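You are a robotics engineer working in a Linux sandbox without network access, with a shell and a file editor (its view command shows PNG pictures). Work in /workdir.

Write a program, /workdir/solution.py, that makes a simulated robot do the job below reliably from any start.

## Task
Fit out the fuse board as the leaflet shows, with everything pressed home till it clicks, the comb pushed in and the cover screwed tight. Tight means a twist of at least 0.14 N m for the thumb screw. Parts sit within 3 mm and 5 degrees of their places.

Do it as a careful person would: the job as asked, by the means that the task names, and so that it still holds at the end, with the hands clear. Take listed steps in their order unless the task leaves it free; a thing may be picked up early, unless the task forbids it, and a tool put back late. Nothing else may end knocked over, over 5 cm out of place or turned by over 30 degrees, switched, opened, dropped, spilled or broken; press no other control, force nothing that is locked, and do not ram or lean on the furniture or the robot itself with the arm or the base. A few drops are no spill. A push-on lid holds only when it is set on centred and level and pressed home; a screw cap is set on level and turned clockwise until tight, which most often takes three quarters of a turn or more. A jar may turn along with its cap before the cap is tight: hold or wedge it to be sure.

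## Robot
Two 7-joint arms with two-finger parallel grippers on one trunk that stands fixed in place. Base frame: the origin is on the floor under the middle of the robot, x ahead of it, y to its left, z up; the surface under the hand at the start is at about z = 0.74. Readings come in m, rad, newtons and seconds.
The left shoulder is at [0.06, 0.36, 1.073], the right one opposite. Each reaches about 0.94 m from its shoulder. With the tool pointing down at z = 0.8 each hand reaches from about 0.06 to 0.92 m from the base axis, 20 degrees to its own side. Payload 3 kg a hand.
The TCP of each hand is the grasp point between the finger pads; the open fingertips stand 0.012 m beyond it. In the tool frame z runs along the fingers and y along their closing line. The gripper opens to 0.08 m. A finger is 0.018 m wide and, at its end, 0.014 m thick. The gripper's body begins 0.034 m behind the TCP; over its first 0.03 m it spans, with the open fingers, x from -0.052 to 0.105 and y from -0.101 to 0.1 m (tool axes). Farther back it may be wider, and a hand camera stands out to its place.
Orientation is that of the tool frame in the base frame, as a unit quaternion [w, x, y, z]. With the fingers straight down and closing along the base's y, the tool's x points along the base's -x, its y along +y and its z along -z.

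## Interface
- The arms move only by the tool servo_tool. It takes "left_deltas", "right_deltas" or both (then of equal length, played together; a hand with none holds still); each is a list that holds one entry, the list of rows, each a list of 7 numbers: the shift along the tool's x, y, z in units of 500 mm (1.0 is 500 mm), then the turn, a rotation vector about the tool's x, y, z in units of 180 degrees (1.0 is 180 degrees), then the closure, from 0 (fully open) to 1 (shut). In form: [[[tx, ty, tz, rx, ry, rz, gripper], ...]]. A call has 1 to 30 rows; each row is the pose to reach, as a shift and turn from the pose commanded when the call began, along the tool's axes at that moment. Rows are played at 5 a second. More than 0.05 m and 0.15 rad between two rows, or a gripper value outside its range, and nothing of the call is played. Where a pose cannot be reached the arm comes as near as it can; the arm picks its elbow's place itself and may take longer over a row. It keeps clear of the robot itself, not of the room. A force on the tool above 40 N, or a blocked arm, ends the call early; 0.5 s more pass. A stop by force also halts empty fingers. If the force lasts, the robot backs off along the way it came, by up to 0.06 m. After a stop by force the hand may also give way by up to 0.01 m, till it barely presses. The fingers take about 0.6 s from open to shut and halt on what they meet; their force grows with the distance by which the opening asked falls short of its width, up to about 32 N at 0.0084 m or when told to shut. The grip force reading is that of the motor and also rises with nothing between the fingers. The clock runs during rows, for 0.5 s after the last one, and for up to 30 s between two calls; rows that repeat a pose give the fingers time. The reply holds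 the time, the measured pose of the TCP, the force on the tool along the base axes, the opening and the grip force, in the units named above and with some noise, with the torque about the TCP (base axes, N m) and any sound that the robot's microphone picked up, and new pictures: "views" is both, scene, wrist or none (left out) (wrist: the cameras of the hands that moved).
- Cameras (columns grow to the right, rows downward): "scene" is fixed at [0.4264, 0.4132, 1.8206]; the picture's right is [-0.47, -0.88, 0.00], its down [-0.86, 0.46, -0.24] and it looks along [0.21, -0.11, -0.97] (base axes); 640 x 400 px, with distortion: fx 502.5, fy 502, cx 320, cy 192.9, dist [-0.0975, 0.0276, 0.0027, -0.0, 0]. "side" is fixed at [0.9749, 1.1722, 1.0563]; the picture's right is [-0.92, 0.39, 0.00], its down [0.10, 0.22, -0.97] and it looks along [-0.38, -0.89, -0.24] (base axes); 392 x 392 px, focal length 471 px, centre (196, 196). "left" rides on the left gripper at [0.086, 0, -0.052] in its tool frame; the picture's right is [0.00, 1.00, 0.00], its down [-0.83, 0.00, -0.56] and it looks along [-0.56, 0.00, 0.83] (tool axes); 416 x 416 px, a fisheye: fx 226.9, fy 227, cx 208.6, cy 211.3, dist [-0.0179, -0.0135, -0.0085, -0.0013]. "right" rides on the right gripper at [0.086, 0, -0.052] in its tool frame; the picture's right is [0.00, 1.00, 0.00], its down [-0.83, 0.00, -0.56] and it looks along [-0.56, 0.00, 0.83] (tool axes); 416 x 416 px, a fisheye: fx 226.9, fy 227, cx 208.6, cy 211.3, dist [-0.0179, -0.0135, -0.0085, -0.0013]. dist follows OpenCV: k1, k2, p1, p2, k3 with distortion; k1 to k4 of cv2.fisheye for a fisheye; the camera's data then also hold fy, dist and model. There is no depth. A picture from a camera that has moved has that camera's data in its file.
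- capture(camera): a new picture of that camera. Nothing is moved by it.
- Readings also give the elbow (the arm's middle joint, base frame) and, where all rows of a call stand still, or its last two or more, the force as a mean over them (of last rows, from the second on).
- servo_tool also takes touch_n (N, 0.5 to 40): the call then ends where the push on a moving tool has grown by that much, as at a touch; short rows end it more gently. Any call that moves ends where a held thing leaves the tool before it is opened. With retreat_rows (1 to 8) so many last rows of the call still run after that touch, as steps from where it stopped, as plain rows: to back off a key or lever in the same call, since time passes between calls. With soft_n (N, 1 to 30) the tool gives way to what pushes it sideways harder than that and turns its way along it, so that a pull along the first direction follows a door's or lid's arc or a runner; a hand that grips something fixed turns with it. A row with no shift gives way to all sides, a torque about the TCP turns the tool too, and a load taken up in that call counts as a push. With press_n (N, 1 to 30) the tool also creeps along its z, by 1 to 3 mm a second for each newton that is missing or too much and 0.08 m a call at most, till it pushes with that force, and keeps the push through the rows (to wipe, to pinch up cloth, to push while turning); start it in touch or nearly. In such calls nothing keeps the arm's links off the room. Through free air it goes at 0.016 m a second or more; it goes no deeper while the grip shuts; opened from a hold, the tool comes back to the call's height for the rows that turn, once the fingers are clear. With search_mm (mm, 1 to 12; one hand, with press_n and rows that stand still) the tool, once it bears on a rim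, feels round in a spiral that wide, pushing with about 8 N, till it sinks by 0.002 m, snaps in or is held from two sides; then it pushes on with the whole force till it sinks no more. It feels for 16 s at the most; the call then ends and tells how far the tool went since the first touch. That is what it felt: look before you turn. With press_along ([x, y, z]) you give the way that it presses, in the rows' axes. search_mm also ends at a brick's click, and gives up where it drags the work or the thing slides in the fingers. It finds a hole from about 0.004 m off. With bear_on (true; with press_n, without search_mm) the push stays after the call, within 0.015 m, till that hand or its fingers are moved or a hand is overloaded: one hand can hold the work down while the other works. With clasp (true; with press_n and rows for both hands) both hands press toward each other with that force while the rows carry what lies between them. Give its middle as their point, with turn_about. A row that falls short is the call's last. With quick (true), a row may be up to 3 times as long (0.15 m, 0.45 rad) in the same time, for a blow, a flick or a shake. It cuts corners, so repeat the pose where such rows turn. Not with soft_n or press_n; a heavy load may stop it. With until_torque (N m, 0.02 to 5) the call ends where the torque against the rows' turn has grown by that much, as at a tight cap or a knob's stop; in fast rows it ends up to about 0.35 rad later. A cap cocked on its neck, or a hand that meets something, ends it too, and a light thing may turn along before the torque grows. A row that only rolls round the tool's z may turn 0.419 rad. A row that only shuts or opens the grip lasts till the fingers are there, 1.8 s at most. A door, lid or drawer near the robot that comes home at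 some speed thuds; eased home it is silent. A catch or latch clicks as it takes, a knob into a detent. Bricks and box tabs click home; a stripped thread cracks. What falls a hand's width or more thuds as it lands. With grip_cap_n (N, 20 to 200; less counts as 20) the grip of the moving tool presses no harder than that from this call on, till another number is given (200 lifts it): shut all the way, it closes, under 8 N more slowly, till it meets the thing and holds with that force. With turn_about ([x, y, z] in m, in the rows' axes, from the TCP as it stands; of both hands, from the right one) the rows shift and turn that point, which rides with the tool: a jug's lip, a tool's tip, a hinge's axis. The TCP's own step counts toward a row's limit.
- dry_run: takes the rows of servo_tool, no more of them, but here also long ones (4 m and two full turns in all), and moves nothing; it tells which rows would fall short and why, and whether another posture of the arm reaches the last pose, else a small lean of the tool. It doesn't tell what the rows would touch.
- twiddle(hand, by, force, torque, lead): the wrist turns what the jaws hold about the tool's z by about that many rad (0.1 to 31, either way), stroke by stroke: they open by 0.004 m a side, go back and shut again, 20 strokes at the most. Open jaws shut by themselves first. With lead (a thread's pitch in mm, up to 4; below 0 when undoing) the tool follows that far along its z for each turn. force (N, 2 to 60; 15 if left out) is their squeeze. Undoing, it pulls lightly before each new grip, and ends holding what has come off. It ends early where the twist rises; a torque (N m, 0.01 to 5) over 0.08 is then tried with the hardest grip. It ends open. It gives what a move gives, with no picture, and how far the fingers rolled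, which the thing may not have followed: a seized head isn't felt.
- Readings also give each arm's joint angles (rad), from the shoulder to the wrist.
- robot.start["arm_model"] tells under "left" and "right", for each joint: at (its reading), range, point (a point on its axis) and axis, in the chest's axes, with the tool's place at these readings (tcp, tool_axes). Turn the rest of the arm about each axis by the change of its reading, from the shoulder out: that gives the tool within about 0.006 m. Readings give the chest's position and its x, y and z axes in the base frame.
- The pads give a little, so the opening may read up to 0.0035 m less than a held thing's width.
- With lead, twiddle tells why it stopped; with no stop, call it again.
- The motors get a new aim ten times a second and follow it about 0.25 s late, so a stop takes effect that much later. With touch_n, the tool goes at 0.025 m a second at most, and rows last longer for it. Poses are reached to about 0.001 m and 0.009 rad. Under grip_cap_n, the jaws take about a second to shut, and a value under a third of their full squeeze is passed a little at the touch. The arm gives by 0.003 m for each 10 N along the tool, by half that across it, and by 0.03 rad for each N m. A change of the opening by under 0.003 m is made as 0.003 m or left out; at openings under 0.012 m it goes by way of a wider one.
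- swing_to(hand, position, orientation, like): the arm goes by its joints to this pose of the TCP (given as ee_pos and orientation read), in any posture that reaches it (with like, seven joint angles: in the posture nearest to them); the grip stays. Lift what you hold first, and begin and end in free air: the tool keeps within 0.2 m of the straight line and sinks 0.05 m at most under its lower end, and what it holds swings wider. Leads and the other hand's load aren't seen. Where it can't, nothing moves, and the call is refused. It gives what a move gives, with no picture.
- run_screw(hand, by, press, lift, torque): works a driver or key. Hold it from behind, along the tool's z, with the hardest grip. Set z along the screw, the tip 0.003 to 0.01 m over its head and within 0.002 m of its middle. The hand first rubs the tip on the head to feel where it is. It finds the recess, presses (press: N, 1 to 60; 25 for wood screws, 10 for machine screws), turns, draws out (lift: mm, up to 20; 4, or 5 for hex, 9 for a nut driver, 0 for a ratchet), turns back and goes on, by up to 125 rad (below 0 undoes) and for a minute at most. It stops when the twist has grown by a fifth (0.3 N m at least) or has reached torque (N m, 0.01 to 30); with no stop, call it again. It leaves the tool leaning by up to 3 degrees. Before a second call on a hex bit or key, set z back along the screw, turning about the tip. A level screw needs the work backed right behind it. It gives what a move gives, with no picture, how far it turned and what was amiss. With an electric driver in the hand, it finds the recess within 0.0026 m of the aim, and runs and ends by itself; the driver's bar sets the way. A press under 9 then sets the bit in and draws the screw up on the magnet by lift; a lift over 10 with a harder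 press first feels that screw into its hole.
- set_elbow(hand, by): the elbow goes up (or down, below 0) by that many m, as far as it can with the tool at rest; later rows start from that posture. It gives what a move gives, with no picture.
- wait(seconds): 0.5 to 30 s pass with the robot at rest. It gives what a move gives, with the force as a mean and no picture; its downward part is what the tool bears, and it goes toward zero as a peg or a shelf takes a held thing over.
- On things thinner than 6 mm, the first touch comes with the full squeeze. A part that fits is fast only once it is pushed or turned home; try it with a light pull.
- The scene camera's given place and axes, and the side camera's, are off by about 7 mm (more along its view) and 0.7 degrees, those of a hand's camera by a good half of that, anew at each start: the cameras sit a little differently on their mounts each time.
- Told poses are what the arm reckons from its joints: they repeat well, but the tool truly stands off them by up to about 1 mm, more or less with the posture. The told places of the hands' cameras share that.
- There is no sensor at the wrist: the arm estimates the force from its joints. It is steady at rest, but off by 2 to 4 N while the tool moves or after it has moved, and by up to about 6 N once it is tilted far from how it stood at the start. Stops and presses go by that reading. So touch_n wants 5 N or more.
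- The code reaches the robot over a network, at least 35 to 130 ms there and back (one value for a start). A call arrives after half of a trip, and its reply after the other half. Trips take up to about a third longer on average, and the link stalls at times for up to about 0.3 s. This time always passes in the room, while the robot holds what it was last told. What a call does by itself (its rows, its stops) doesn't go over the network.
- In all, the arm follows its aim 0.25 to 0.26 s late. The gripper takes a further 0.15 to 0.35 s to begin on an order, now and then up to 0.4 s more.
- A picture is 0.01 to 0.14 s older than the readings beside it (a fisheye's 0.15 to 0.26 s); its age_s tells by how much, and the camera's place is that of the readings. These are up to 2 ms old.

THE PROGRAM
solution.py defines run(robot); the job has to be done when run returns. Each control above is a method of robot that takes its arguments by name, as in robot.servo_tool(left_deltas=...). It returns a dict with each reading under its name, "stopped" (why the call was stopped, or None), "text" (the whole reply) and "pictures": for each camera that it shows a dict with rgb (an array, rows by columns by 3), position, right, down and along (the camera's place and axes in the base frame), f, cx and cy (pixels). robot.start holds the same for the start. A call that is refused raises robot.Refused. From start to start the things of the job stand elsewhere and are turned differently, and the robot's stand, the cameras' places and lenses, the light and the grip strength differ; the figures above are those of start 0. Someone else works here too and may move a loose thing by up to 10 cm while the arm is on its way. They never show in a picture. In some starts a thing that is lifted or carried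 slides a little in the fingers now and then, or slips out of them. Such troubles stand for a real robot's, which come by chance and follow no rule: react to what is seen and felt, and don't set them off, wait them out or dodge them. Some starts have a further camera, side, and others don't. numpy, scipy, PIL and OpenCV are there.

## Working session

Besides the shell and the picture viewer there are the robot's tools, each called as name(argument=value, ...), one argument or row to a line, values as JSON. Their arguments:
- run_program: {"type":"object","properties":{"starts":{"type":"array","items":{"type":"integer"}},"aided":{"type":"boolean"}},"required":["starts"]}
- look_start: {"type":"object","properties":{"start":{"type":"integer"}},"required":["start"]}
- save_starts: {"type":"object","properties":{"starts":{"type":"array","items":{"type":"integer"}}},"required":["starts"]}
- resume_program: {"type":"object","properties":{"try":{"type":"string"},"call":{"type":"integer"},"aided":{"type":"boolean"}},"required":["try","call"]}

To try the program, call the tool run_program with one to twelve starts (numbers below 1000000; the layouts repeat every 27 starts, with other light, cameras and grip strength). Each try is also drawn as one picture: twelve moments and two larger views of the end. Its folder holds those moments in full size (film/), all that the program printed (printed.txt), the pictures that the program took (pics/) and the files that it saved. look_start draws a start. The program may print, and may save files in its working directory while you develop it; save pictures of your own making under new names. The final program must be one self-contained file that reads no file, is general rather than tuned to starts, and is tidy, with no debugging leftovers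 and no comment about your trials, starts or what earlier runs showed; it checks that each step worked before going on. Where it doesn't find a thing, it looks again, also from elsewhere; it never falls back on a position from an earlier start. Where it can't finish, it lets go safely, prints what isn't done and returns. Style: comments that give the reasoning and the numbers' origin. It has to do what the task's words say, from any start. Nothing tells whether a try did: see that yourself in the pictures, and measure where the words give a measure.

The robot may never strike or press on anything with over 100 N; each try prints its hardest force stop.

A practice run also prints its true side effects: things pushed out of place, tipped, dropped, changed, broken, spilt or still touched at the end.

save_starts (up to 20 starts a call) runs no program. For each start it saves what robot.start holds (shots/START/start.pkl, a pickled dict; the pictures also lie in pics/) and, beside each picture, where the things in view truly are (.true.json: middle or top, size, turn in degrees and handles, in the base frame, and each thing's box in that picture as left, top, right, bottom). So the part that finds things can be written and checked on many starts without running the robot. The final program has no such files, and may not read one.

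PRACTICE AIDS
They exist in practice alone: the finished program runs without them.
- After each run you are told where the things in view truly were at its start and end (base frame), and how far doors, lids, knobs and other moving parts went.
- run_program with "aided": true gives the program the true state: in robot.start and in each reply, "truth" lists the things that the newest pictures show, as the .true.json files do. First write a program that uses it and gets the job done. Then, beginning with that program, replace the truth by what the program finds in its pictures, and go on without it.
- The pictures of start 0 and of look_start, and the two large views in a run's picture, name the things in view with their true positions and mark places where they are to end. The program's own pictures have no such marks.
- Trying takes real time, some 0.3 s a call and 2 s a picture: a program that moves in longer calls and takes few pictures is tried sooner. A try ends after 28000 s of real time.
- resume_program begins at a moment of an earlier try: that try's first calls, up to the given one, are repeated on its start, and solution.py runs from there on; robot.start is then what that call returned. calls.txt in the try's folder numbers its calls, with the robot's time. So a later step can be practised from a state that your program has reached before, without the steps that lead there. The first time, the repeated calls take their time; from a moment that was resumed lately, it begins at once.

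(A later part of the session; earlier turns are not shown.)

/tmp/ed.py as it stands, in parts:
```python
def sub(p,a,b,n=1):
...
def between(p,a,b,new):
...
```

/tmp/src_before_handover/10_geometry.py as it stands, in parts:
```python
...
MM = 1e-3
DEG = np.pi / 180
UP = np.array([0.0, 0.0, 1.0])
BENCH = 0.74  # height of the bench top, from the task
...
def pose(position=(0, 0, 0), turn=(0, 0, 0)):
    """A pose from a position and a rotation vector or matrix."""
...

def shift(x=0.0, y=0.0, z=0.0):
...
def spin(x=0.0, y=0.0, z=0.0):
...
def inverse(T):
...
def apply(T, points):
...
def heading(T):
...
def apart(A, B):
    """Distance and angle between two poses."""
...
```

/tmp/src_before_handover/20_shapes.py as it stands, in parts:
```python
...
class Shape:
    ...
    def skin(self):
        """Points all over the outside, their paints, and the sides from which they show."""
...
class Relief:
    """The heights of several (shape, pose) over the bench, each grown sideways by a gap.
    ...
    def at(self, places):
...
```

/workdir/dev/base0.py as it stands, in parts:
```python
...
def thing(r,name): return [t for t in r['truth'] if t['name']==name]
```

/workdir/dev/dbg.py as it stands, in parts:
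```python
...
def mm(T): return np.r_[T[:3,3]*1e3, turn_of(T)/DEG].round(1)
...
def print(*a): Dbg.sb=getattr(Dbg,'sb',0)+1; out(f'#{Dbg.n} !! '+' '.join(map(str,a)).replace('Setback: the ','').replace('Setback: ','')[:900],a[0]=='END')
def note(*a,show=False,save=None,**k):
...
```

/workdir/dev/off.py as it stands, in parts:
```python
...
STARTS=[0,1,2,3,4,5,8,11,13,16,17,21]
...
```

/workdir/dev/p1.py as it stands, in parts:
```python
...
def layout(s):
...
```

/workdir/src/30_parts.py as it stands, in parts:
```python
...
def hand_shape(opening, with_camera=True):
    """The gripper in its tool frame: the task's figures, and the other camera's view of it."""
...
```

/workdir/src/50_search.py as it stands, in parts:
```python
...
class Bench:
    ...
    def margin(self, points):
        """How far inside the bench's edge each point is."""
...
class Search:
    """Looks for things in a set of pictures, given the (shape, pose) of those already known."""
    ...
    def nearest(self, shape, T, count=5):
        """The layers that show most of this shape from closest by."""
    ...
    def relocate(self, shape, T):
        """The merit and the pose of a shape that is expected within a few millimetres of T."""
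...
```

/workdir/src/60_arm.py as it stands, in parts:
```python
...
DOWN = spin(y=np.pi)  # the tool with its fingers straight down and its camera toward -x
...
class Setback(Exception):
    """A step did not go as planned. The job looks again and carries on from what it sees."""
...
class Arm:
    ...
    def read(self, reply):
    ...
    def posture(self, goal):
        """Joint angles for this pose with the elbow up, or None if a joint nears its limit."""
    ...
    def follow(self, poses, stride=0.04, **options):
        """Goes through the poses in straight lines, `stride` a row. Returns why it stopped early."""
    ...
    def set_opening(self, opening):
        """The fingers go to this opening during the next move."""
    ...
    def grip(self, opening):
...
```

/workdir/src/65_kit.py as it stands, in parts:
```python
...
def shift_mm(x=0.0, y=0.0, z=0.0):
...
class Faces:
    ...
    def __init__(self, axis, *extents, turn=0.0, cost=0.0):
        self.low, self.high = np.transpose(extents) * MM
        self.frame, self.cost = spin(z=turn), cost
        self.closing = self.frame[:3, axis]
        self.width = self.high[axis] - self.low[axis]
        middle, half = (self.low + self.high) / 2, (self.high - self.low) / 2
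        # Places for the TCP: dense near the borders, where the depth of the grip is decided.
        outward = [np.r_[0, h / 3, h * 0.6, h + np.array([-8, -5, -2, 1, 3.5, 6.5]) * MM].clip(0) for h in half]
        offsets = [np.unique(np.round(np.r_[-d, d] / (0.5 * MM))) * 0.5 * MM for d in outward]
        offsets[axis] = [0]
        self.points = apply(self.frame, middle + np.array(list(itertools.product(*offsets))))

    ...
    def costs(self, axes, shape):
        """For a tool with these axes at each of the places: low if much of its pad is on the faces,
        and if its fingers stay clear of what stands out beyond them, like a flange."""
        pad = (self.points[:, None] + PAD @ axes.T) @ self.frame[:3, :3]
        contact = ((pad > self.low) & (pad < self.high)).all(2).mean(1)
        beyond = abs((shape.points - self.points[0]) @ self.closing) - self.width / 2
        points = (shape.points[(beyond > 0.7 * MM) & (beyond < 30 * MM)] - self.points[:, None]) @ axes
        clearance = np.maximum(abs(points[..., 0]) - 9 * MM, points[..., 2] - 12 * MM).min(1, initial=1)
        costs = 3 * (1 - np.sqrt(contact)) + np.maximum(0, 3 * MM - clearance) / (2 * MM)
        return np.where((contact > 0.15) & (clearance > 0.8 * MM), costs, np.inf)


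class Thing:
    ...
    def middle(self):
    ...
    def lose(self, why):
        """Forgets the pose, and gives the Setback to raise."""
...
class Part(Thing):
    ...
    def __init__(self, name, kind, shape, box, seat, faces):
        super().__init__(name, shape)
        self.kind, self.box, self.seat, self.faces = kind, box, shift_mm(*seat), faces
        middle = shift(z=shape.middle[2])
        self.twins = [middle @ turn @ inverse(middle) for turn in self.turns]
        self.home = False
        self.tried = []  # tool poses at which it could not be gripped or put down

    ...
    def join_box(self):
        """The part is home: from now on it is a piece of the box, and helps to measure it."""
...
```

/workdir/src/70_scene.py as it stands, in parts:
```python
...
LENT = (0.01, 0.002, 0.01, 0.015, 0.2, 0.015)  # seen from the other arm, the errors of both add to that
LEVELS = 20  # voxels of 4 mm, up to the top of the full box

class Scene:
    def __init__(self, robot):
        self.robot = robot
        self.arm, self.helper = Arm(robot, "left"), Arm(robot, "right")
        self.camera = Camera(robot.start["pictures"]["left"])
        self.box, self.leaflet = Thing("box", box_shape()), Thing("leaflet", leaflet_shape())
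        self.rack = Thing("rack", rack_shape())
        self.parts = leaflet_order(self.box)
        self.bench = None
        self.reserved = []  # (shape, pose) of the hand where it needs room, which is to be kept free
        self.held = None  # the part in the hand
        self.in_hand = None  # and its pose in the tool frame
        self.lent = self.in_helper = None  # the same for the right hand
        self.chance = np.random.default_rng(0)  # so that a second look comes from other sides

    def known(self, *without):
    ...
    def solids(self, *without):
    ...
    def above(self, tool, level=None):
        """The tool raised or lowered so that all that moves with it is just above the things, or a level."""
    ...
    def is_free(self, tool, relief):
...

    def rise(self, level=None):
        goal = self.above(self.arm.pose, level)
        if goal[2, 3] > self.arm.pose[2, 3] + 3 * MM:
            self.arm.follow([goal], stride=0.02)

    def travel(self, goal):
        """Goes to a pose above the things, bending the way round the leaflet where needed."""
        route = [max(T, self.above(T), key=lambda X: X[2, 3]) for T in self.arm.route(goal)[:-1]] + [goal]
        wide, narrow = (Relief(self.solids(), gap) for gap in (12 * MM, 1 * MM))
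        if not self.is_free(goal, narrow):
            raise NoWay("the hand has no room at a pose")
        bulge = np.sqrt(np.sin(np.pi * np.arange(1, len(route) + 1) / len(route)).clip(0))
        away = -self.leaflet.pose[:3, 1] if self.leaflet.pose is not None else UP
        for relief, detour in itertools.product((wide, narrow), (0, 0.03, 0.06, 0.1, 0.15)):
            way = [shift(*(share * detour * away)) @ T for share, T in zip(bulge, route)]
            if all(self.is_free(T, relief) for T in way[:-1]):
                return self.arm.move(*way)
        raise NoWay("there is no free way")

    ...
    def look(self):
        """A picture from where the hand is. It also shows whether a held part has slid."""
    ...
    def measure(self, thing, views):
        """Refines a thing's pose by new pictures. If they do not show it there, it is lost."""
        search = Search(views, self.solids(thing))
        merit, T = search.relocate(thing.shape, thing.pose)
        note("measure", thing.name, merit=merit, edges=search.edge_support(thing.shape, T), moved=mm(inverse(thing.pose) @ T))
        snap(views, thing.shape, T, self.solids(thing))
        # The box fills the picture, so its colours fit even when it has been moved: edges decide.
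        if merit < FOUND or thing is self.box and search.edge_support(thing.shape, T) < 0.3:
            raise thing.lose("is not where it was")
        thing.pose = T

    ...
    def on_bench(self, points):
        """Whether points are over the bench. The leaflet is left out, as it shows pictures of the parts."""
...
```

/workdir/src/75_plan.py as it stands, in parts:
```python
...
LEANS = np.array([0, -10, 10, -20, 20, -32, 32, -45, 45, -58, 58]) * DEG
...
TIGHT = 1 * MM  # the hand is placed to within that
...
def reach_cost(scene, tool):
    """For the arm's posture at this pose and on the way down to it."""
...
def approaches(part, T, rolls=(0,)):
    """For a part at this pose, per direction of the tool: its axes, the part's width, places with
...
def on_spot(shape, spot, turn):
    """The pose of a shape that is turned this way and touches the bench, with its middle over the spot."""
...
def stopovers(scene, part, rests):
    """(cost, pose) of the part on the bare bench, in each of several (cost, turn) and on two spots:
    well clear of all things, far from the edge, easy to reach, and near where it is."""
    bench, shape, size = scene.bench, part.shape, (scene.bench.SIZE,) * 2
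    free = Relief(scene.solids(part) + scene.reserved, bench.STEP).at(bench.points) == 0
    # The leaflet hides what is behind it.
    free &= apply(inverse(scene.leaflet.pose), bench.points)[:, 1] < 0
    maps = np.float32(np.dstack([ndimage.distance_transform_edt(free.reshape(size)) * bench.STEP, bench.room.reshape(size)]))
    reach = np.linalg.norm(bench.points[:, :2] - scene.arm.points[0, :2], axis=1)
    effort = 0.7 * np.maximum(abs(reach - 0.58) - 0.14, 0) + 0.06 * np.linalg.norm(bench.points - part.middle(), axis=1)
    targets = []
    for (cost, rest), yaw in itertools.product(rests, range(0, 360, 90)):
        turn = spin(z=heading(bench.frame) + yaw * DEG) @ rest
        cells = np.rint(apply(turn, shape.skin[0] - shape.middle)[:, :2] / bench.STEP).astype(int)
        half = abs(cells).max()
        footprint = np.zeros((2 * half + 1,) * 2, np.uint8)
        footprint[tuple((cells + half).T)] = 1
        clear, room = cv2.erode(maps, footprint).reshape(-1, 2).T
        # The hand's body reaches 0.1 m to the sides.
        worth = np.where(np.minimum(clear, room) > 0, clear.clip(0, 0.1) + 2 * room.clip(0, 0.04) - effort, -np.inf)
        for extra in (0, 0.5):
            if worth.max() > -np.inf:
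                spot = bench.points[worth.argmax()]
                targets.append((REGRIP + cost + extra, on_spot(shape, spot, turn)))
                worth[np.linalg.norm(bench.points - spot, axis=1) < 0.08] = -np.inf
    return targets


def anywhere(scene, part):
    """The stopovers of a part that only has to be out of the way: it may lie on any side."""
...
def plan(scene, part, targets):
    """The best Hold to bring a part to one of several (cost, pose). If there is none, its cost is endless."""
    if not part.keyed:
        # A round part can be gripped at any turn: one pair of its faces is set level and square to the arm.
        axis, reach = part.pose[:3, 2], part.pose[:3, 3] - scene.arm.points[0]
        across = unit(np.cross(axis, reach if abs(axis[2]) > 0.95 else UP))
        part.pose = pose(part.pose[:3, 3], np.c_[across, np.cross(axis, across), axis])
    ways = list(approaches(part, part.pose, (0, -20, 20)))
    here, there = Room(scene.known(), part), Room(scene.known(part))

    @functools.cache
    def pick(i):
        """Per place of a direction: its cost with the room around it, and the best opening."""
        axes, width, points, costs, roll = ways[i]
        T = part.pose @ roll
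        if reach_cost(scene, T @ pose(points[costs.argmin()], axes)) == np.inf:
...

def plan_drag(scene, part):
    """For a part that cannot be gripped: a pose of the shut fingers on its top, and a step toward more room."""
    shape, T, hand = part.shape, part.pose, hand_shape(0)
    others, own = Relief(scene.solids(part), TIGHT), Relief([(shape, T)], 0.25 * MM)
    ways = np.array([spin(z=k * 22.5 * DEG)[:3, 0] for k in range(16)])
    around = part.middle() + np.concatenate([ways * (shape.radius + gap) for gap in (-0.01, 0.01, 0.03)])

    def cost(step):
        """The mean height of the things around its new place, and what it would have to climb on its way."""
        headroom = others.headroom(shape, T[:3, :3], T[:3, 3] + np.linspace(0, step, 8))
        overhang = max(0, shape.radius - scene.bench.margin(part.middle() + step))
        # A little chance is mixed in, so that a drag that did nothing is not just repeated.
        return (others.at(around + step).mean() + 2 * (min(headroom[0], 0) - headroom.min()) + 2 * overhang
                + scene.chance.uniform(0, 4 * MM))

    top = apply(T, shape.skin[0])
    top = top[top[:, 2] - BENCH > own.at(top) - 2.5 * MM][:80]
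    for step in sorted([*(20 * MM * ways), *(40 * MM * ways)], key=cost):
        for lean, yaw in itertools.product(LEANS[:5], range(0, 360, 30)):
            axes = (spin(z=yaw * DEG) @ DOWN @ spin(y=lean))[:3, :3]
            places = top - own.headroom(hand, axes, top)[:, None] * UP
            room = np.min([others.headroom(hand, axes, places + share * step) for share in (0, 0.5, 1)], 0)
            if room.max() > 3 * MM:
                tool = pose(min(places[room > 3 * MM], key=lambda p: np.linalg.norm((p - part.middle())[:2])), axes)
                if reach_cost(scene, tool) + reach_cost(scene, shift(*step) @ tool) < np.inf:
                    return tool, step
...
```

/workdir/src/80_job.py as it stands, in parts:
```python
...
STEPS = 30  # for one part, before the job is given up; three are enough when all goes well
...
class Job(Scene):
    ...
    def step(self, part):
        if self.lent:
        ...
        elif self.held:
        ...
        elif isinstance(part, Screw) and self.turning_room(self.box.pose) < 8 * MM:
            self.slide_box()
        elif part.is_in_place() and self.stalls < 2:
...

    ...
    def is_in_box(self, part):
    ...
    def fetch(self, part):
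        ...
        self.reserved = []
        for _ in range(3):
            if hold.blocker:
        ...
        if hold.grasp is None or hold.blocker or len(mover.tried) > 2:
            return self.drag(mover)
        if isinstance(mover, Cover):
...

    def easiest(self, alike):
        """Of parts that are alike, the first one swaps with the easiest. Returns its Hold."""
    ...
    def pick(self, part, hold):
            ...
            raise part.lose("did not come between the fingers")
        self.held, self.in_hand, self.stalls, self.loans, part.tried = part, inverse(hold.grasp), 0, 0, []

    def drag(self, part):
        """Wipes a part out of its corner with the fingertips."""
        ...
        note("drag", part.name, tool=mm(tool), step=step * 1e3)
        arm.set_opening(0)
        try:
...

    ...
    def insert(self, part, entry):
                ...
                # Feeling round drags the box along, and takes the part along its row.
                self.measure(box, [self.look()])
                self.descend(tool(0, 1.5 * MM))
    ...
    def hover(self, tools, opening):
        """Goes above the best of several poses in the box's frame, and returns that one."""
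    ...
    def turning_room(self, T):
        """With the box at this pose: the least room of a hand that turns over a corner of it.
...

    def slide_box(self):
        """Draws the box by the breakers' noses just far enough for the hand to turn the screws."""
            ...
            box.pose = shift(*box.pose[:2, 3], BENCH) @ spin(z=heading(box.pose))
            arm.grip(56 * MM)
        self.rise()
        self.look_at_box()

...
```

```bash
cd /workdir; cp -r src /tmp/src_before_drag; python - <<'E'
exec(open('/tmp/ed.py').read())
S='src/70_scene.py'
sub(S,'''        search = Search(views, self.solids(thing))
        merit, T = search.relocate(thing.shape, thing.pose)
''','''        search = Search(views, self.solids(thing))
        if thing is self.box and not search.nearest(thing.shape, thing.pose):
            return  # the camera looks away from it
        merit, T = search.relocate(thing.shape, thing.pose)
''')
between(S,'    def rise(self','    def travel','''    def rise(self, level=None):
        """Goes up to above the things. Where there is room, a held part is drawn in from the bench's
        edge on the way: if it should fall, it has to stay on the bench."""
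        way, top = [self.arm.pose], self.above(self.arm.pose, level)[2, 3]
        relief = Relief(self.solids(), 10 * MM) if self.held else None
        while (left := top - way[-1][2, 3]) > 3 * MM:
            T = way[-1]
            if self.held:
                aside = [X for X in (shift(*step) @ T for step in 25 * MM * COMPASS) if self.is_free(X, relief)]
                T = max([T] + aside, key=lambda X: min(self.bench.margin(apply(X @ self.in_hand, self.held.shape.middle)), 0.12))
            way.append(shift(z=min(left, 16 * MM)) @ T)
        if way[1:]:
            self.arm.follow(way[1:])

''')
sub(S,'''LEVELS = 20 ''','''COMPASS = np.array([spin(z=k * np.pi / 8)[:3, 0] for k in range(16)])
LEVELS = 20 ''')
K='src/65_kit.py'
sub(K,'[-8, -5, -2, 1, 3.5, 6.5]','[-8, -5, -2, 1, 3.5, 6.5, 8.5]')
sub(K,'''        costs = 3 * (1 - np.sqrt(contact)) + np.maximum(0, 3 * MM - clearance) / (2 * MM)
        return np.where((contact > 0.15) & (clearance > 0.8 * MM), costs, np.inf)''','''        costs = 3 * (1 - np.sqrt(contact)) + 4 * (contact < 0.15) + np.maximum(0, 3 * MM - clearance) / (2 * MM)
        return np.where((contact > 0.1) & (clearance > 0.8 * MM), costs, np.inf)''')
P='src/75_plan.py'
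sub(P,'PLAYS =','ROLLS = 0, -10, 10, -20, 20  # degrees\nPLAYS =')
sub(P,'approaches(part, part.pose, (0, -20, 20))','approaches(part, part.pose, ROLLS)')
sub(P,'2 * room.clip(0, 0.04)','2 * room.clip(0, 0.07)')
between(P,'def plan_drag',None,'''def grip_room(scene, part, steps):
    """For the part after each of the steps: the hand's headroom in the roomiest grip, up to 4 mm."""
    relief = Relief([(t.shape, t.pose) for t in scene.known() if not t.loose], TIGHT)
    best = np.full(len(steps), -np.inf)
    for axes, width, points, costs, roll in approaches(part, part.pose, ROLLS):
        T = part.pose @ roll
        places = apply(T, points)
        places = places[np.argsort(costs - places[:, 2] / MM)[:3]]
        if scene.arm.posture(pose(places[0], T[:3, :3] @ axes)) is not None:
            hand, cramped = hand_shape(round(width / MM) + 8), np.flatnonzero(best < 4 * MM)
            room = relief.headroom(hand, T[:3, :3] @ axes, (steps[cramped, None] + places).reshape(-1, 3))
            best[cramped] = np.maximum(best[cramped], room.reshape(-1, len(places)).max(1))
    return np.minimum(best, 4 * MM)


def plan_drag(scene, part):
    """For a part that cannot be gripped: a pose of the shut fingers on its top, a step toward a place
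    where the hand has more room, and the headroom there."""
    shape, T, hand = part.shape, part.pose, hand_shape(0)
    others, own = Relief(scene.solids(part), 0.25 * MM), Relief([(shape, T)], 0.25 * MM)
    # It may slide along what it touches, but it cannot climb.
    ways = COMPASS @ spin(z=heading(scene.box.pose))[:3, :3].T
    paths = np.arange(0, 33)[:, None] * 5 * MM * ways[:, None]
    headroom = others.headroom(shape, T[:3, :3], T[:3, 3] + paths.reshape(-1, 3)).reshape(len(ways), -1)
    free = np.minimum.accumulate(headroom, 1) > min(headroom[0, 0], 0) - 1.5 * MM
    free &= scene.bench.margin(part.middle() + paths) > min(shape.radius, scene.bench.margin(part.middle()))
    steps = paths[free & np.isin(np.arange(33), (2, 4, 7, 11, 16, 23, 32))]
    rooms = grip_room(scene, part, steps)
    top = apply(T, shape.skin[0])
    top = top[top[:, 2] - BENCH > own.at(top) - 2.5 * MM][:80]
    # A little chance is mixed in, so that a drag that did nothing is not just repeated.
    worth = rooms - 0.02 * abs(np.linalg.norm(steps, axis=1) - 35 * MM) + scene.chance.uniform(0, MM, len(steps))
    others = Relief(scene.solids(part), TIGHT)
    for k in np.argsort(-worth)[:20]:
        for lean, yaw in itertools.product(LEANS[:9], range(0, 360, 30)):
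            axes = (spin(z=heading(scene.box.pose) + yaw * DEG) @ DOWN @ spin(y=lean))[:3, :3]
            places = top - own.headroom(hand, axes, top)[:, None] * UP
            for share in np.linspace(0, 1, 7):
                places = places[others.headroom(hand, axes, places + share * steps[k]) > 2 * MM]
            if len(places):
                tool = pose(min(places, key=lambda p: np.linalg.norm((p - part.middle())[:2])), axes)
                if reach_cost(scene, tool) + reach_cost(scene, shift(*steps[k]) @ tool) < np.inf:
                    return tool, steps[k], rooms[k]
    return None, None, -np.inf
''')
J='src/80_job.py'
between(J,'        self.reserved = []\n        for _ in range(3):','        for _ in range(3):','''        self.reserved = []
        self.take(mover, hold)

    def take(self, mover, hold):
        """Picks up a part with this Hold or, if others are in the way of it, the outermost of those."""
''')
sub(J,'return self.drag(mover)','return self.free(mover)')
between(J,'    def drag(self','        arm.set_opening(0)','''    def free(self, part):
        """Makes room round a part that cannot be gripped: it is wiped out of its corner with the
        fingertips or, if that gains too little near the leaflet, the box is drawn away from there."""
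        tool, step, room = plan_drag(self, part)
        note("drag", part.name, tool=None if tool is None else mm(tool), step=None if tool is None else step * 1e3, room=room * 1e3)
        near = apply(inverse(self.leaflet.pose), part.middle())[1] > -0.13
        if near and (room < 2 * MM or part.drags > 2) and self.turning_room(self.box.pose) < ROOMY:
            return self.slide_box(self.turning_room(self.box.pose) + 40 * MM)
        part.drags += 1
        if tool is None:
            raise part.lose("is out of the hand's reach where it seems to be")
        arm = self.arm
''')
sub(J,'''self.held, self.in_hand, self.stalls, self.loans, part.tried = part, inverse(hold.grasp), 0, 0, []''','''self.held, self.in_hand, part.tried = part, inverse(hold.grasp), []
        self.stalls = self.loans = part.drags = 0''')
sub(K,'''        self.tried = []  # tool''','''        self.drags = 0  # since it was last gripped
        self.tried = []  # tool''')
sub(J,'            self.slide_box()','            self.slide_box(18 * MM)')
sub(J,'EMPTY = ','ROOMY = 40 * MM  # with that much turning room, the leaflet is not in the way of any grip in the box\nEMPTY = ')
between(J,'    def slide_box(self','        self.measure(box, [self.look()])','''    def slide_box(self, room):
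        """Draws the box the shortest way to where it has this much turning room, or first clears that way."""
        arm, box = self.arm, self.box
        riders = [p for p in self.known() if p.loose and self.is_in_box(p)]
        others = [t for t in self.known(box, *riders)]

        def is_clear(step, relief):
            places = box.pose[:3, 3] + np.linspace(0.5, 1, 4)[:, None] * step[:3, 3]
            return relief.headroom(box.shape, box.pose[:3, :3], places).min() > -MM

        fixed = Relief([(t.shape, t.pose) for t in others if not t.loose or t.shape.radius > 0.1], 3 * MM)
        steps = sorted((shift_mm(x, y) for x, y in itertools.product(range(-150, 151, 5), repeat=2)),
                       key=lambda T: np.linalg.norm(T[:2, 3]))
        step = next((T for T in steps if self.turning_room(T @ box.pose) > room and is_clear(T, fixed)
                     and self.bench.margin(apply(T @ box.pose, box.shape.corners[:8])).min() > 0), None)
        note("slide", step=None if step is None else mm(step), room=self.turning_room(box.pose) * 1e3)
        if step is None:
            raise Setback("there is no room to move the box")
        self.reserved = [(box.shape, step @ box.pose)]
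        for other in others:
            if other.loose and not is_clear(step, Relief([(other.shape, other.pose)], 3 * MM)):
                if (hold := plan(self, other, anywhere(self, other))).grasp is not None:
                    return self.take(other, hold)
        # It is held by the noses of the breakers in the middle or, till they are in, by its front wall.
        filled = any(p.home for p in self.parts if isinstance(p, Breaker) and p.seat[0, 3] > 0)
        place, opening = (shift_mm(z=78.5), 56 * MM) if filled else (shift_mm(75, -93.5, 38), 16 * MM)
        tool = self.hover([place @ spin(z=half) @ DOWN for half in (0, np.pi)], opening)
''')
sub(J,'''            arm.grip(56 * MM)
''','''            for part in riders:
                part.pose = arm.pose @ inverse(start) @ part.pose
            arm.grip(opening)
''')
E
grep -n "def heading" -A4 src/10_geometry.py
cat > dev/mc.py <<'E'
# Monte-Carlo of flat resting poses in and round the box: can it be fetched?
exec(open('dev/p1.py').read().split("if __name__")[0])
from scipy.spatial import Delaunay
def sample(job,part,rng,xr,yr):
    R=Relief(job.solids(part),0.25*MM); s=part.shape
    while True:
        turn=spin(z=rng.uniform(0,2*np.pi) if rng.uniform()<0.5 else heading(job.box.pose)+rng.normal(0,0.2))@part.lies[rng.integers(len(part.lies))]
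        spot=apply(job.box.pose,np.array([rng.uniform(*xr),rng.uniform(*yr),0])*MM)
        T=on_spot(s,spot*(1,1,0),turn); T=shift(z=-R.headroom(s,T[:3,:3],T[None,:3,3])[0])@T
        P=apply(T,np.r_[s.skin[0],s.corners]); c=P[P[:,2]-BENCH-R.at(P)<1.0*MM][:,:2]; m=apply(T,s.middle)
        try:
            if Delaunay(c).find_simplex(m[:2])>=0 and m[2]-BENCH<0.1 and job.on_bench(m): return T
        except Exception: pass
if __name__=='__main__':
    k=int(sys.argv[1]); N=int(sys.argv[2]); xr,yr=eval(sys.argv[3]); rng=np.random.default_rng(k); res=collections.Counter(); t0=time.time()
    for n in range(N):
        s=STARTS[n%12]; job=layout(s); part=job.parts[k]
        for p in job.parts[:k]: p.join_box()
        if k>15:
            class Stop(Exception): pass
            steps = sorted((shift_mm(x, y) for x, y in itertools.product(range(-60, 61, 5), repeat=2)), key=lambda T: np.linalg.norm(T[:2, 3]))
            if job.turning_room(job.box.pose)<8*MM: job.box.pose=next(T for T in steps if job.turning_room(T @ job.box.pose) > 18 * MM)@job.box.pose
        part.pose=sample(job,part,rng,xr,yr); B=inverse(job.box.pose); o=f's{s} {(apply(B,part.middle())*1e3).round().astype(int)} up{(part.pose[2,:3]).round(1)} yaw{heading(B@part.pose)/DEG:.0f}'; r=''
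        for _ in range(5):
            h=plan(job,part,anywhere(job,part))
            if h.grasp is not None: r+='G' if h.cost<11 else 'g'; break
            t1=time.time(); tool,step,room=plan_drag(job,part)
            near = apply(inverse(job.leaflet.pose), part.middle())[1] > -0.13
            o+=f' d{None if tool is None else (B[:3,:3]@step*1e3).round().astype(int)[:2]}r{room*1e3:.0f}({time.time()-t1:.0f}s)'
            if near and (room<2*MM or part.drags>2) and job.turning_room(job.box.pose)<ROOMY:
                st=shift(*-job.leaflet.pose[:3,1]*0.04); r+='S'
                if job.is_in_box(part): part.pose=st@part.pose
                job.box.pose=st@job.box.pose
            elif tool is None: r+='X'; break
            else:
                part.drags+=1; r+='D'; T=shift(*step)@part.pose
                part.pose=shift(z=-Relief(job.solids(part),0.25*MM).headroom(part.shape,T[:3,:3],T[None,:3,3])[0])@T
        res[r]+=1
        if r[-1] not in 'Gg' or len(r)>2: print(r,o,flush=True)
    print(part.name,dict(res),f'{time.time()-t0:.0f}s')
E
export OMP_NUM_THREADS=1 OPENBLAS_NUM_THREADS=1
(timeout 550 python dev/mc.py 1 24 "(-60,140),(-60,130)" > /tmp/o1 2>&1 &  timeout 550 python dev/mc.py 3 24 "(-60,100),(0,130)" > /tmp/o2 2>&1; wait); cat /tmp/o1 /tmp/o2
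```

```text
50:def heading(T):
51-    return np.arctan2(T[1, 0], T[0, 0])
52-
53-
54-def wrap(angle):
SX s0 [78 35 10] up[0. 1. 0.] yaw-10 dNoner-inf(0s) dNoner-inf(0s)
earth bar {'G': 23, 'SX': 1} 13s
right entry plate {'G': 23, 'g': 1} 12s
```

```bash
cd /workdir; export OMP_NUM_THREADS=1 OPENBLAS_NUM_THREADS=1
(timeout 550 python dev/mc.py 1 150 "(-100,120),(20,130)" > /tmp/o1 2>&1 &  timeout 550 python dev/mc.py 3 150 "(-100,100),(40,130)" > /tmp/o2 2>&1; wait); tail -n 22 /tmp/o1; tail -n 15 /tmp/o2
```

```text
SSDG s0 [105 116   6] up[0. 1. 0.] yaw-2 d[35  0]r-8(1s) d[80  0]r2(0s) d[-21 -51]r4(0s)
SSDG s8 [-15 114  11] up[0. 0. 1.] yaw9 d[-9 -4]r-18(0s) d[-25 -25]r2(0s) d[-21 -51]r4(0s)
SDG s16 [-83 123  11] up[0. 0. 1.] yaw0 d[115   0]r-2(0s) d[ 13 -32]r4(0s)
SDDG s0 [72 33 10] up[ 0. -1.  0.] yaw4 d[-18   8]r-1(0s) d[-18   8]r-1(0s) d[-18   8]r1(0s)
SSDG s2 [ 95 130   6] up[0. 1. 0.] yaw-14 d[-35   0]r-13(0s) d[-13 -32]r-0(0s) d[-21 -51]r4(1s)
SDg s4 [  2 112  12] up[ 0.  0. -1.] yaw2 d[18 -8]r-9(0s) d[ 25 -25]r4(0s)
SDDDD s5 [-37 125   4] up[0. 1. 0.] yaw-10 d[ 4 -9]r-14(0s) d[  0 -35]r-0(0s) d[-7  7]r-0(0s) d[-10   0]r-0(0s) d[18 -8]r-0(0s)
SDg s11 [-18 115   5] up[0. 1. 0.] yaw-6 d[-32  13]r-9(0s) d[-14 -14]r-0(0s)
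SSDG s0 [ -1 111  11] up[0. 0. 1.] yaw7 d[160   0]r2(0s) d[ 25 -25]r2(0s) d[ 13 -32]r4(0s)
SDg s13 [ 11 123   6] up[ 0. -1.  0.] yaw3 d[ 32 -13]r-9(0s) d[-74 -31]r-0(0s)
SDg s3 [ 93 104  11] up[ 0.  0. -1.] yaw-0 d[80  0]r-27(0s) d[-51 -21]r4(0s)
SDDDD s13 [-57 128   6] up[0. 1. 0.] yaw16 d[18 -8]r-12(0s) d[-13 -32]r-0(0s) d[20  0]r-0(0s) d[-18  -8]r-0(0s) d[18  8]r-0(0s)
SSDG s2 [ -7 125   6] up[ 0. -1.  0.] yaw8 d[55  0]r-11(0s) d[ 74 -31]r-0(0s) d[-31 -74]r4(0s)
SSDG s0 [-60 115   6] up[ 0. -1.  0.] yaw9 d[20  0]r-37(2s) d[ 25 -25]r-5(0s) d[ 57 -57]r4(0s)
SDg s1 [-91 110  11] up[ 0.  0. -1.] yaw-1 d[-35   0]r-9(1s) d[ 25 -25]r4(0s)
SDg s11 [ 71 115   5] up[0. 1. 0.] yaw4 d[115   0]r-5(1s) d[-25 -25]r-0(0s)
SDG s0 [ -1 124  11] up[0. 0. 1.] yaw7 d[ 32 -13]r-7(0s) d[ 39 -39]r2(0s)
earth bar {'G': 121, 'Dg': 6, 'g': 4, 'DG': 1, 'SSDG': 6, 'Sg': 1, 'SDG': 2, 'SDDG': 1, 'SDg': 6, 'SDDDD': 2} 198s
right entry plate {'G': 135, 'DG': 6, 'g': 7, 'Sg': 1, 'SG': 1} 99s
```

```bash
cd /workdir; export OMP_NUM_THREADS=1 OPENBLAS_NUM_THREADS=1; sed -i 's/^ROOMY = 40 \* MM .*/ROOMY = 60 * MM  # with that much turning room, the leaflet is no longer what is in the way of a grip/' src/80_job.py
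(for k in 5 11 12; do timeout 280 python dev/mc.py $k 60 "(-80,170),(-120,90)" | tail -n 7; done > /tmp/o1 2>&1 &  for k in 8 15 17; do timeout 280 python dev/mc.py $k 60 "(-160,170),(-120,130)" | tail -n 8; done > /tmp/o2 2>&1; wait); cat /tmp/o1 /tmp/o2 | cut -c1-150
```

```text
residual current switch {'G': 60} 26s
green breaker 10 {'G': 60} 42s
SSDDD s5 [-2 67 36] up[0. 1. 0.] yaw2 d[18  8]r-6(0s) d[18  8]r-6(0s) d[-4  9]r-6(0s) d[-35   0]r-6(0s) d[20  0]r-6(0s)
DDDDD s2 [ 26 -70  35] up[0. 1. 0.] yaw168 d[-35   0]r-10(0s) d[-55   0]r-10(0s) d[35  0]r-10(0s) d[-35   0]r-10(0s) d[35  0]r-10(0s)
DDDDD s0 [ -6 -58  35] up[0. 1. 0.] yaw1 d[ 25 -25]r-7(0s) d[-10   0]r-7(0s) d[-35   0]r-7(0s) d[35  0]r-7(0s) d[-35   0]r-7(0s)
comb {'G': 34, 'Sg': 1, 'g': 17, 'SSDDD': 1, 'DDDDD': 2, 'DG': 5} 108s
SDDg s8 [49 10 20] up[1. 0. 0.] yaw-134 d[9 4]r1(0s) d[9 4]r1(0s) d[-7 -7]r2(0s)
grey breaker 7 {'G': 58, 'SDDg': 1, 'g': 1} 37s
SDG s0 [-145   23    9] up[ 0.  0. -1.] yaw9 dNoner-inf(6s) d[-32 -13]r4(1s)
blanking plug 12 {'SDG': 1, 'G': 53, 'g': 5, 'DG': 1} 94s
SSG s2 [-132  129   16] up[ 0.  0. -1.] yaw-122 dNoner-inf(6s) d[ -8 -18]r-1(5s)
SSG s5 [-45 128  14] up[ 0.  0. -1.] yaw-97 d[-35   0]r-5(2s) d[ 32 -13]r-1(3s)
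```

```bash
cd /workdir; export OMP_NUM_THREADS=1 OPENBLAS_NUM_THREADS=1; cat > /tmp/t.py <<'E'
exec(open('dev/mc.py').read().split("if __name__")[0])
import cProfile,pstats
job=layout(0); k=17; part=job.parts[k]
for p in job.parts[:k]: p.join_box()
rng=np.random.default_rng(1); pr=cProfile.Profile(); pr.enable()
for n in range(4):
    t0=time.time(); part.pose=sample(job,part,rng,(-160,170),(-120,130)); t1=time.time()
    h=job.easiest([part]); B=inverse(job.box.pose)
    print((apply(B,part.middle())*1e3).round(),part.pose[2,:3],h.cost,f'{t1-t0:.1f} {time.time()-t1:.1f}')
pr.disable(); pstats.Stats(pr).sort_stats('cumtime').print_stats(14)
E
python /tmp/t.py | cut -c1-150 | grep -v "^$"
```

```text
Traceback (most recent call last):
  File "/tmp/t.py", line 1, in <module>
    exec(open('dev/mc.py').read().split("if __name__")[0])
    ~~~~^^^^^^^^^^^^^^^^^^^^^^^^^^^^^^^^^^^^^^^^^^^^^^^^^^
  File "<string>", line 2
    exec(open('dev/p1.py').read().split("
                                        ^
SyntaxError: unterminated string literal (detected at line 2)
```

```bash
cd /workdir; export OMP_NUM_THREADS=1 OPENBLAS_NUM_THREADS=1; sed -i "1s/.*/exec(open('dev\/mc.py').read().rsplit('if __name__',1)[0])/" /tmp/t.py; python /tmp/t.py | cut -c1-150 | grep -v "^$"
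```

```text
[153. -42.  16.] [-0.  0.  1.] 1.5634194017346044 0.0 0.9
[-25.  17.  89.] [-0.  0.  1.] 1.0920936153287246 0.0 0.3
[-51.  77.  72.] [ 0.  -0.9  0.4] 4.928649317660139 0.0 0.8
[-116.  -19.   96.] [-0. -0. -1.] 10.309668841290824 0.0 1.0
         1600687 function calls (1600655 primitive calls) in 3.135 seconds
   Ordered by: cumulative time
   List reduced from 302 to 14 due to restriction <14>
   ncalls  tottime  percall  cumtime  percall filename:lineno(function)
        4    0.006    0.002    3.067    0.767 /workdir/src/80_job.py:119(easiest)
        6    0.019    0.003    2.949    0.492 /workdir/src/75_plan.py:136(plan)
       42    0.064    0.002    0.997    0.024 /workdir/src/20_shapes.py:184(__init__)
       65    0.003    0.000    0.941    0.014 /workdir/src/75_plan.py:146(pick)
     2978    0.076    0.000    0.917    0.000 /workdir/src/75_plan.py:72(approaches)
       12    0.003    0.000    0.885    0.074 /workdir/src/75_plan.py:45(__init__)
      258    0.008    0.000    0.683    0.003 /workdir/src/75_plan.py:52(costs)
      778    0.214    0.000    0.661    0.001 /workdir/src/20_shapes.py:210(headroom)
    13102    0.405    0.000    0.405    0.000 {fillConvexPoly}
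       91    0.002    0.000    0.392    0.004 /workdir/src/75_plan.py:28(reach_cost)
      792    0.209    0.000    0.391    0.000 /workdir/src/65_kit.py:41(costs)
      182    0.039    0.000    0.354    0.002 /workdir/src/60_arm.py:53(posture)
      784    0.352    0.000    0.352    0.000 {method 'take' of 'numpy.ndarray' objects}
    48208    0.269    0.000    0.269    0.000 {method 'reduce' of 'numpy.ufunc' objects}
```

```bash
cd /workdir; export OMP_NUM_THREADS=1 OPENBLAS_NUM_THREADS=1
(timeout 400 python dev/mc.py 17 70 "(-170,170),(-130,135)" > /tmp/o1 2>&1 &  timeout 400 python dev/mc.py 14 100 "(-170,170),(-130,100)" > /tmp/o2 2>&1; wait); cat /tmp/o1 /tmp/o2 | cut -c1-150
```

```text
SDDG s2 [-142  134   16] up[ 0.  0. -1.] yaw-122 dNoner-inf(7s) d[-39 -39]r4(3s) d[-25 -25]r4(3s)
SSG s4 [-51 133  16] up[ 0.  0. -1.] yaw-94 d[160   0]r-3(3s) d[-25 -25]r-1(4s)
SDG s16 [-169  124   15] up[ 0.  0. -1.] yaw-86 d[-14 -14]r-2(11s) d[-25 -25]r3(4s)
SDG s3 [-28 125  15] up[ 0.  0. -1.] yaw-105 d[7 7]r-7(3s) d[-13 -32]r4(2s)
SDg s11 [-152   84    7] up[1. 0. 0.] yaw-17 dNoner-inf(11s) d[-20   0]r4(3s)
SDG s3 [-168   14    8] up[0. 0. 1.] yaw28 dNoner-inf(13s) d[-39 -39]r4(5s)
SDG s16 [-166   91    8] up[1. 0. 0.] yaw163 dNoner-inf(10s) d[-25  25]r4(1s)
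SDG s2 [-149   59    9] up[0. 0. 1.] yaw161 dNoner-inf(5s) d[ -61 -148]r4(5s)
blanking plug 11 {'G': 86, 'DG': 1, 'SDg': 1, 'SDG': 3, 'g': 9} 221s
```

```bash
cd /workdir; cat > dev/m6.py <<'E'
def setup(job):
    global STEPS; STEPS=24
    def tighten(screw): note('skip tighten')
    if SKIP: job.tighten=tighten
    seed=int(abs(np.array(job.robot.start['left_ee_pos'])@[1e4,1e5,1e6]))+SALT
    rng=np.random.default_rng(seed)
    todo=set(rng.permutation(list(GROUP))[:COUNT].tolist()); note('GROUP',sorted(todo))
    job.last=max(todo) if CUT else 99
    early={k for k in sorted(todo) if rng.uniform()<EARLY}
    arm=job.arm; follow=arm.follow; step=job.step
    def stepping(part):
        if job.parts.index(part)>job.last: raise KeyboardInterrupt
        step(part)
    job.step=stepping
    def dropping(poses,*a,**k):
        part=job.held
        if part and job.parts.index(part) in todo and len(poses)>3:
            lifting=poses[-1][2,3]-arm.pose[2,3]>0.05 and np.linalg.norm((poses[-1]-arm.pose)[:2,3])<0.16 and apart(poses[-1],arm.pose)[1]<0.01
            if lifting and job.parts.index(part) not in early: return follow(poses,*a,**k)
            todo.discard(job.parts.index(part))
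            share=rng.uniform(0.5,1.1) if lifting else rng.uniform(0.15,1.3)
            way=list(poses[:int(len(poses)*min(share,1))]) or [arm.pose]
            servo=job.robot.servo_tool
            def opening(left_deltas):
                rows=left_deltas[0]
                if len(rows)<20 or rows[-1]==rows[-2]:
                    rows=rows+[list(rows[-1])]
                    for row in rows[-3:]: row[6]=max(0,1-(arm.opening+0.012)/0.08)
                return servo(left_deltas=[rows])
            job.robot.servo_tool=opening
            try: follow(way)
            finally: del job.robot.servo_tool
            note('DROP',part.name,'lift' if lifting else 'carry',box=mm(inverse(job.box.pose)@arm.pose@job.in_hand)[:3].round())
            arm.grip(0); raise Setback('dropped')
        return follow(poses,*a,**k)
    arm.follow=dropping
SKIP=True; EARLY=0.3
GROUP=range(4,13); COUNT=5; CUT=True; SALT=0
E
python dev/mk.py dev/m6.py
```

```text
(no output)
```

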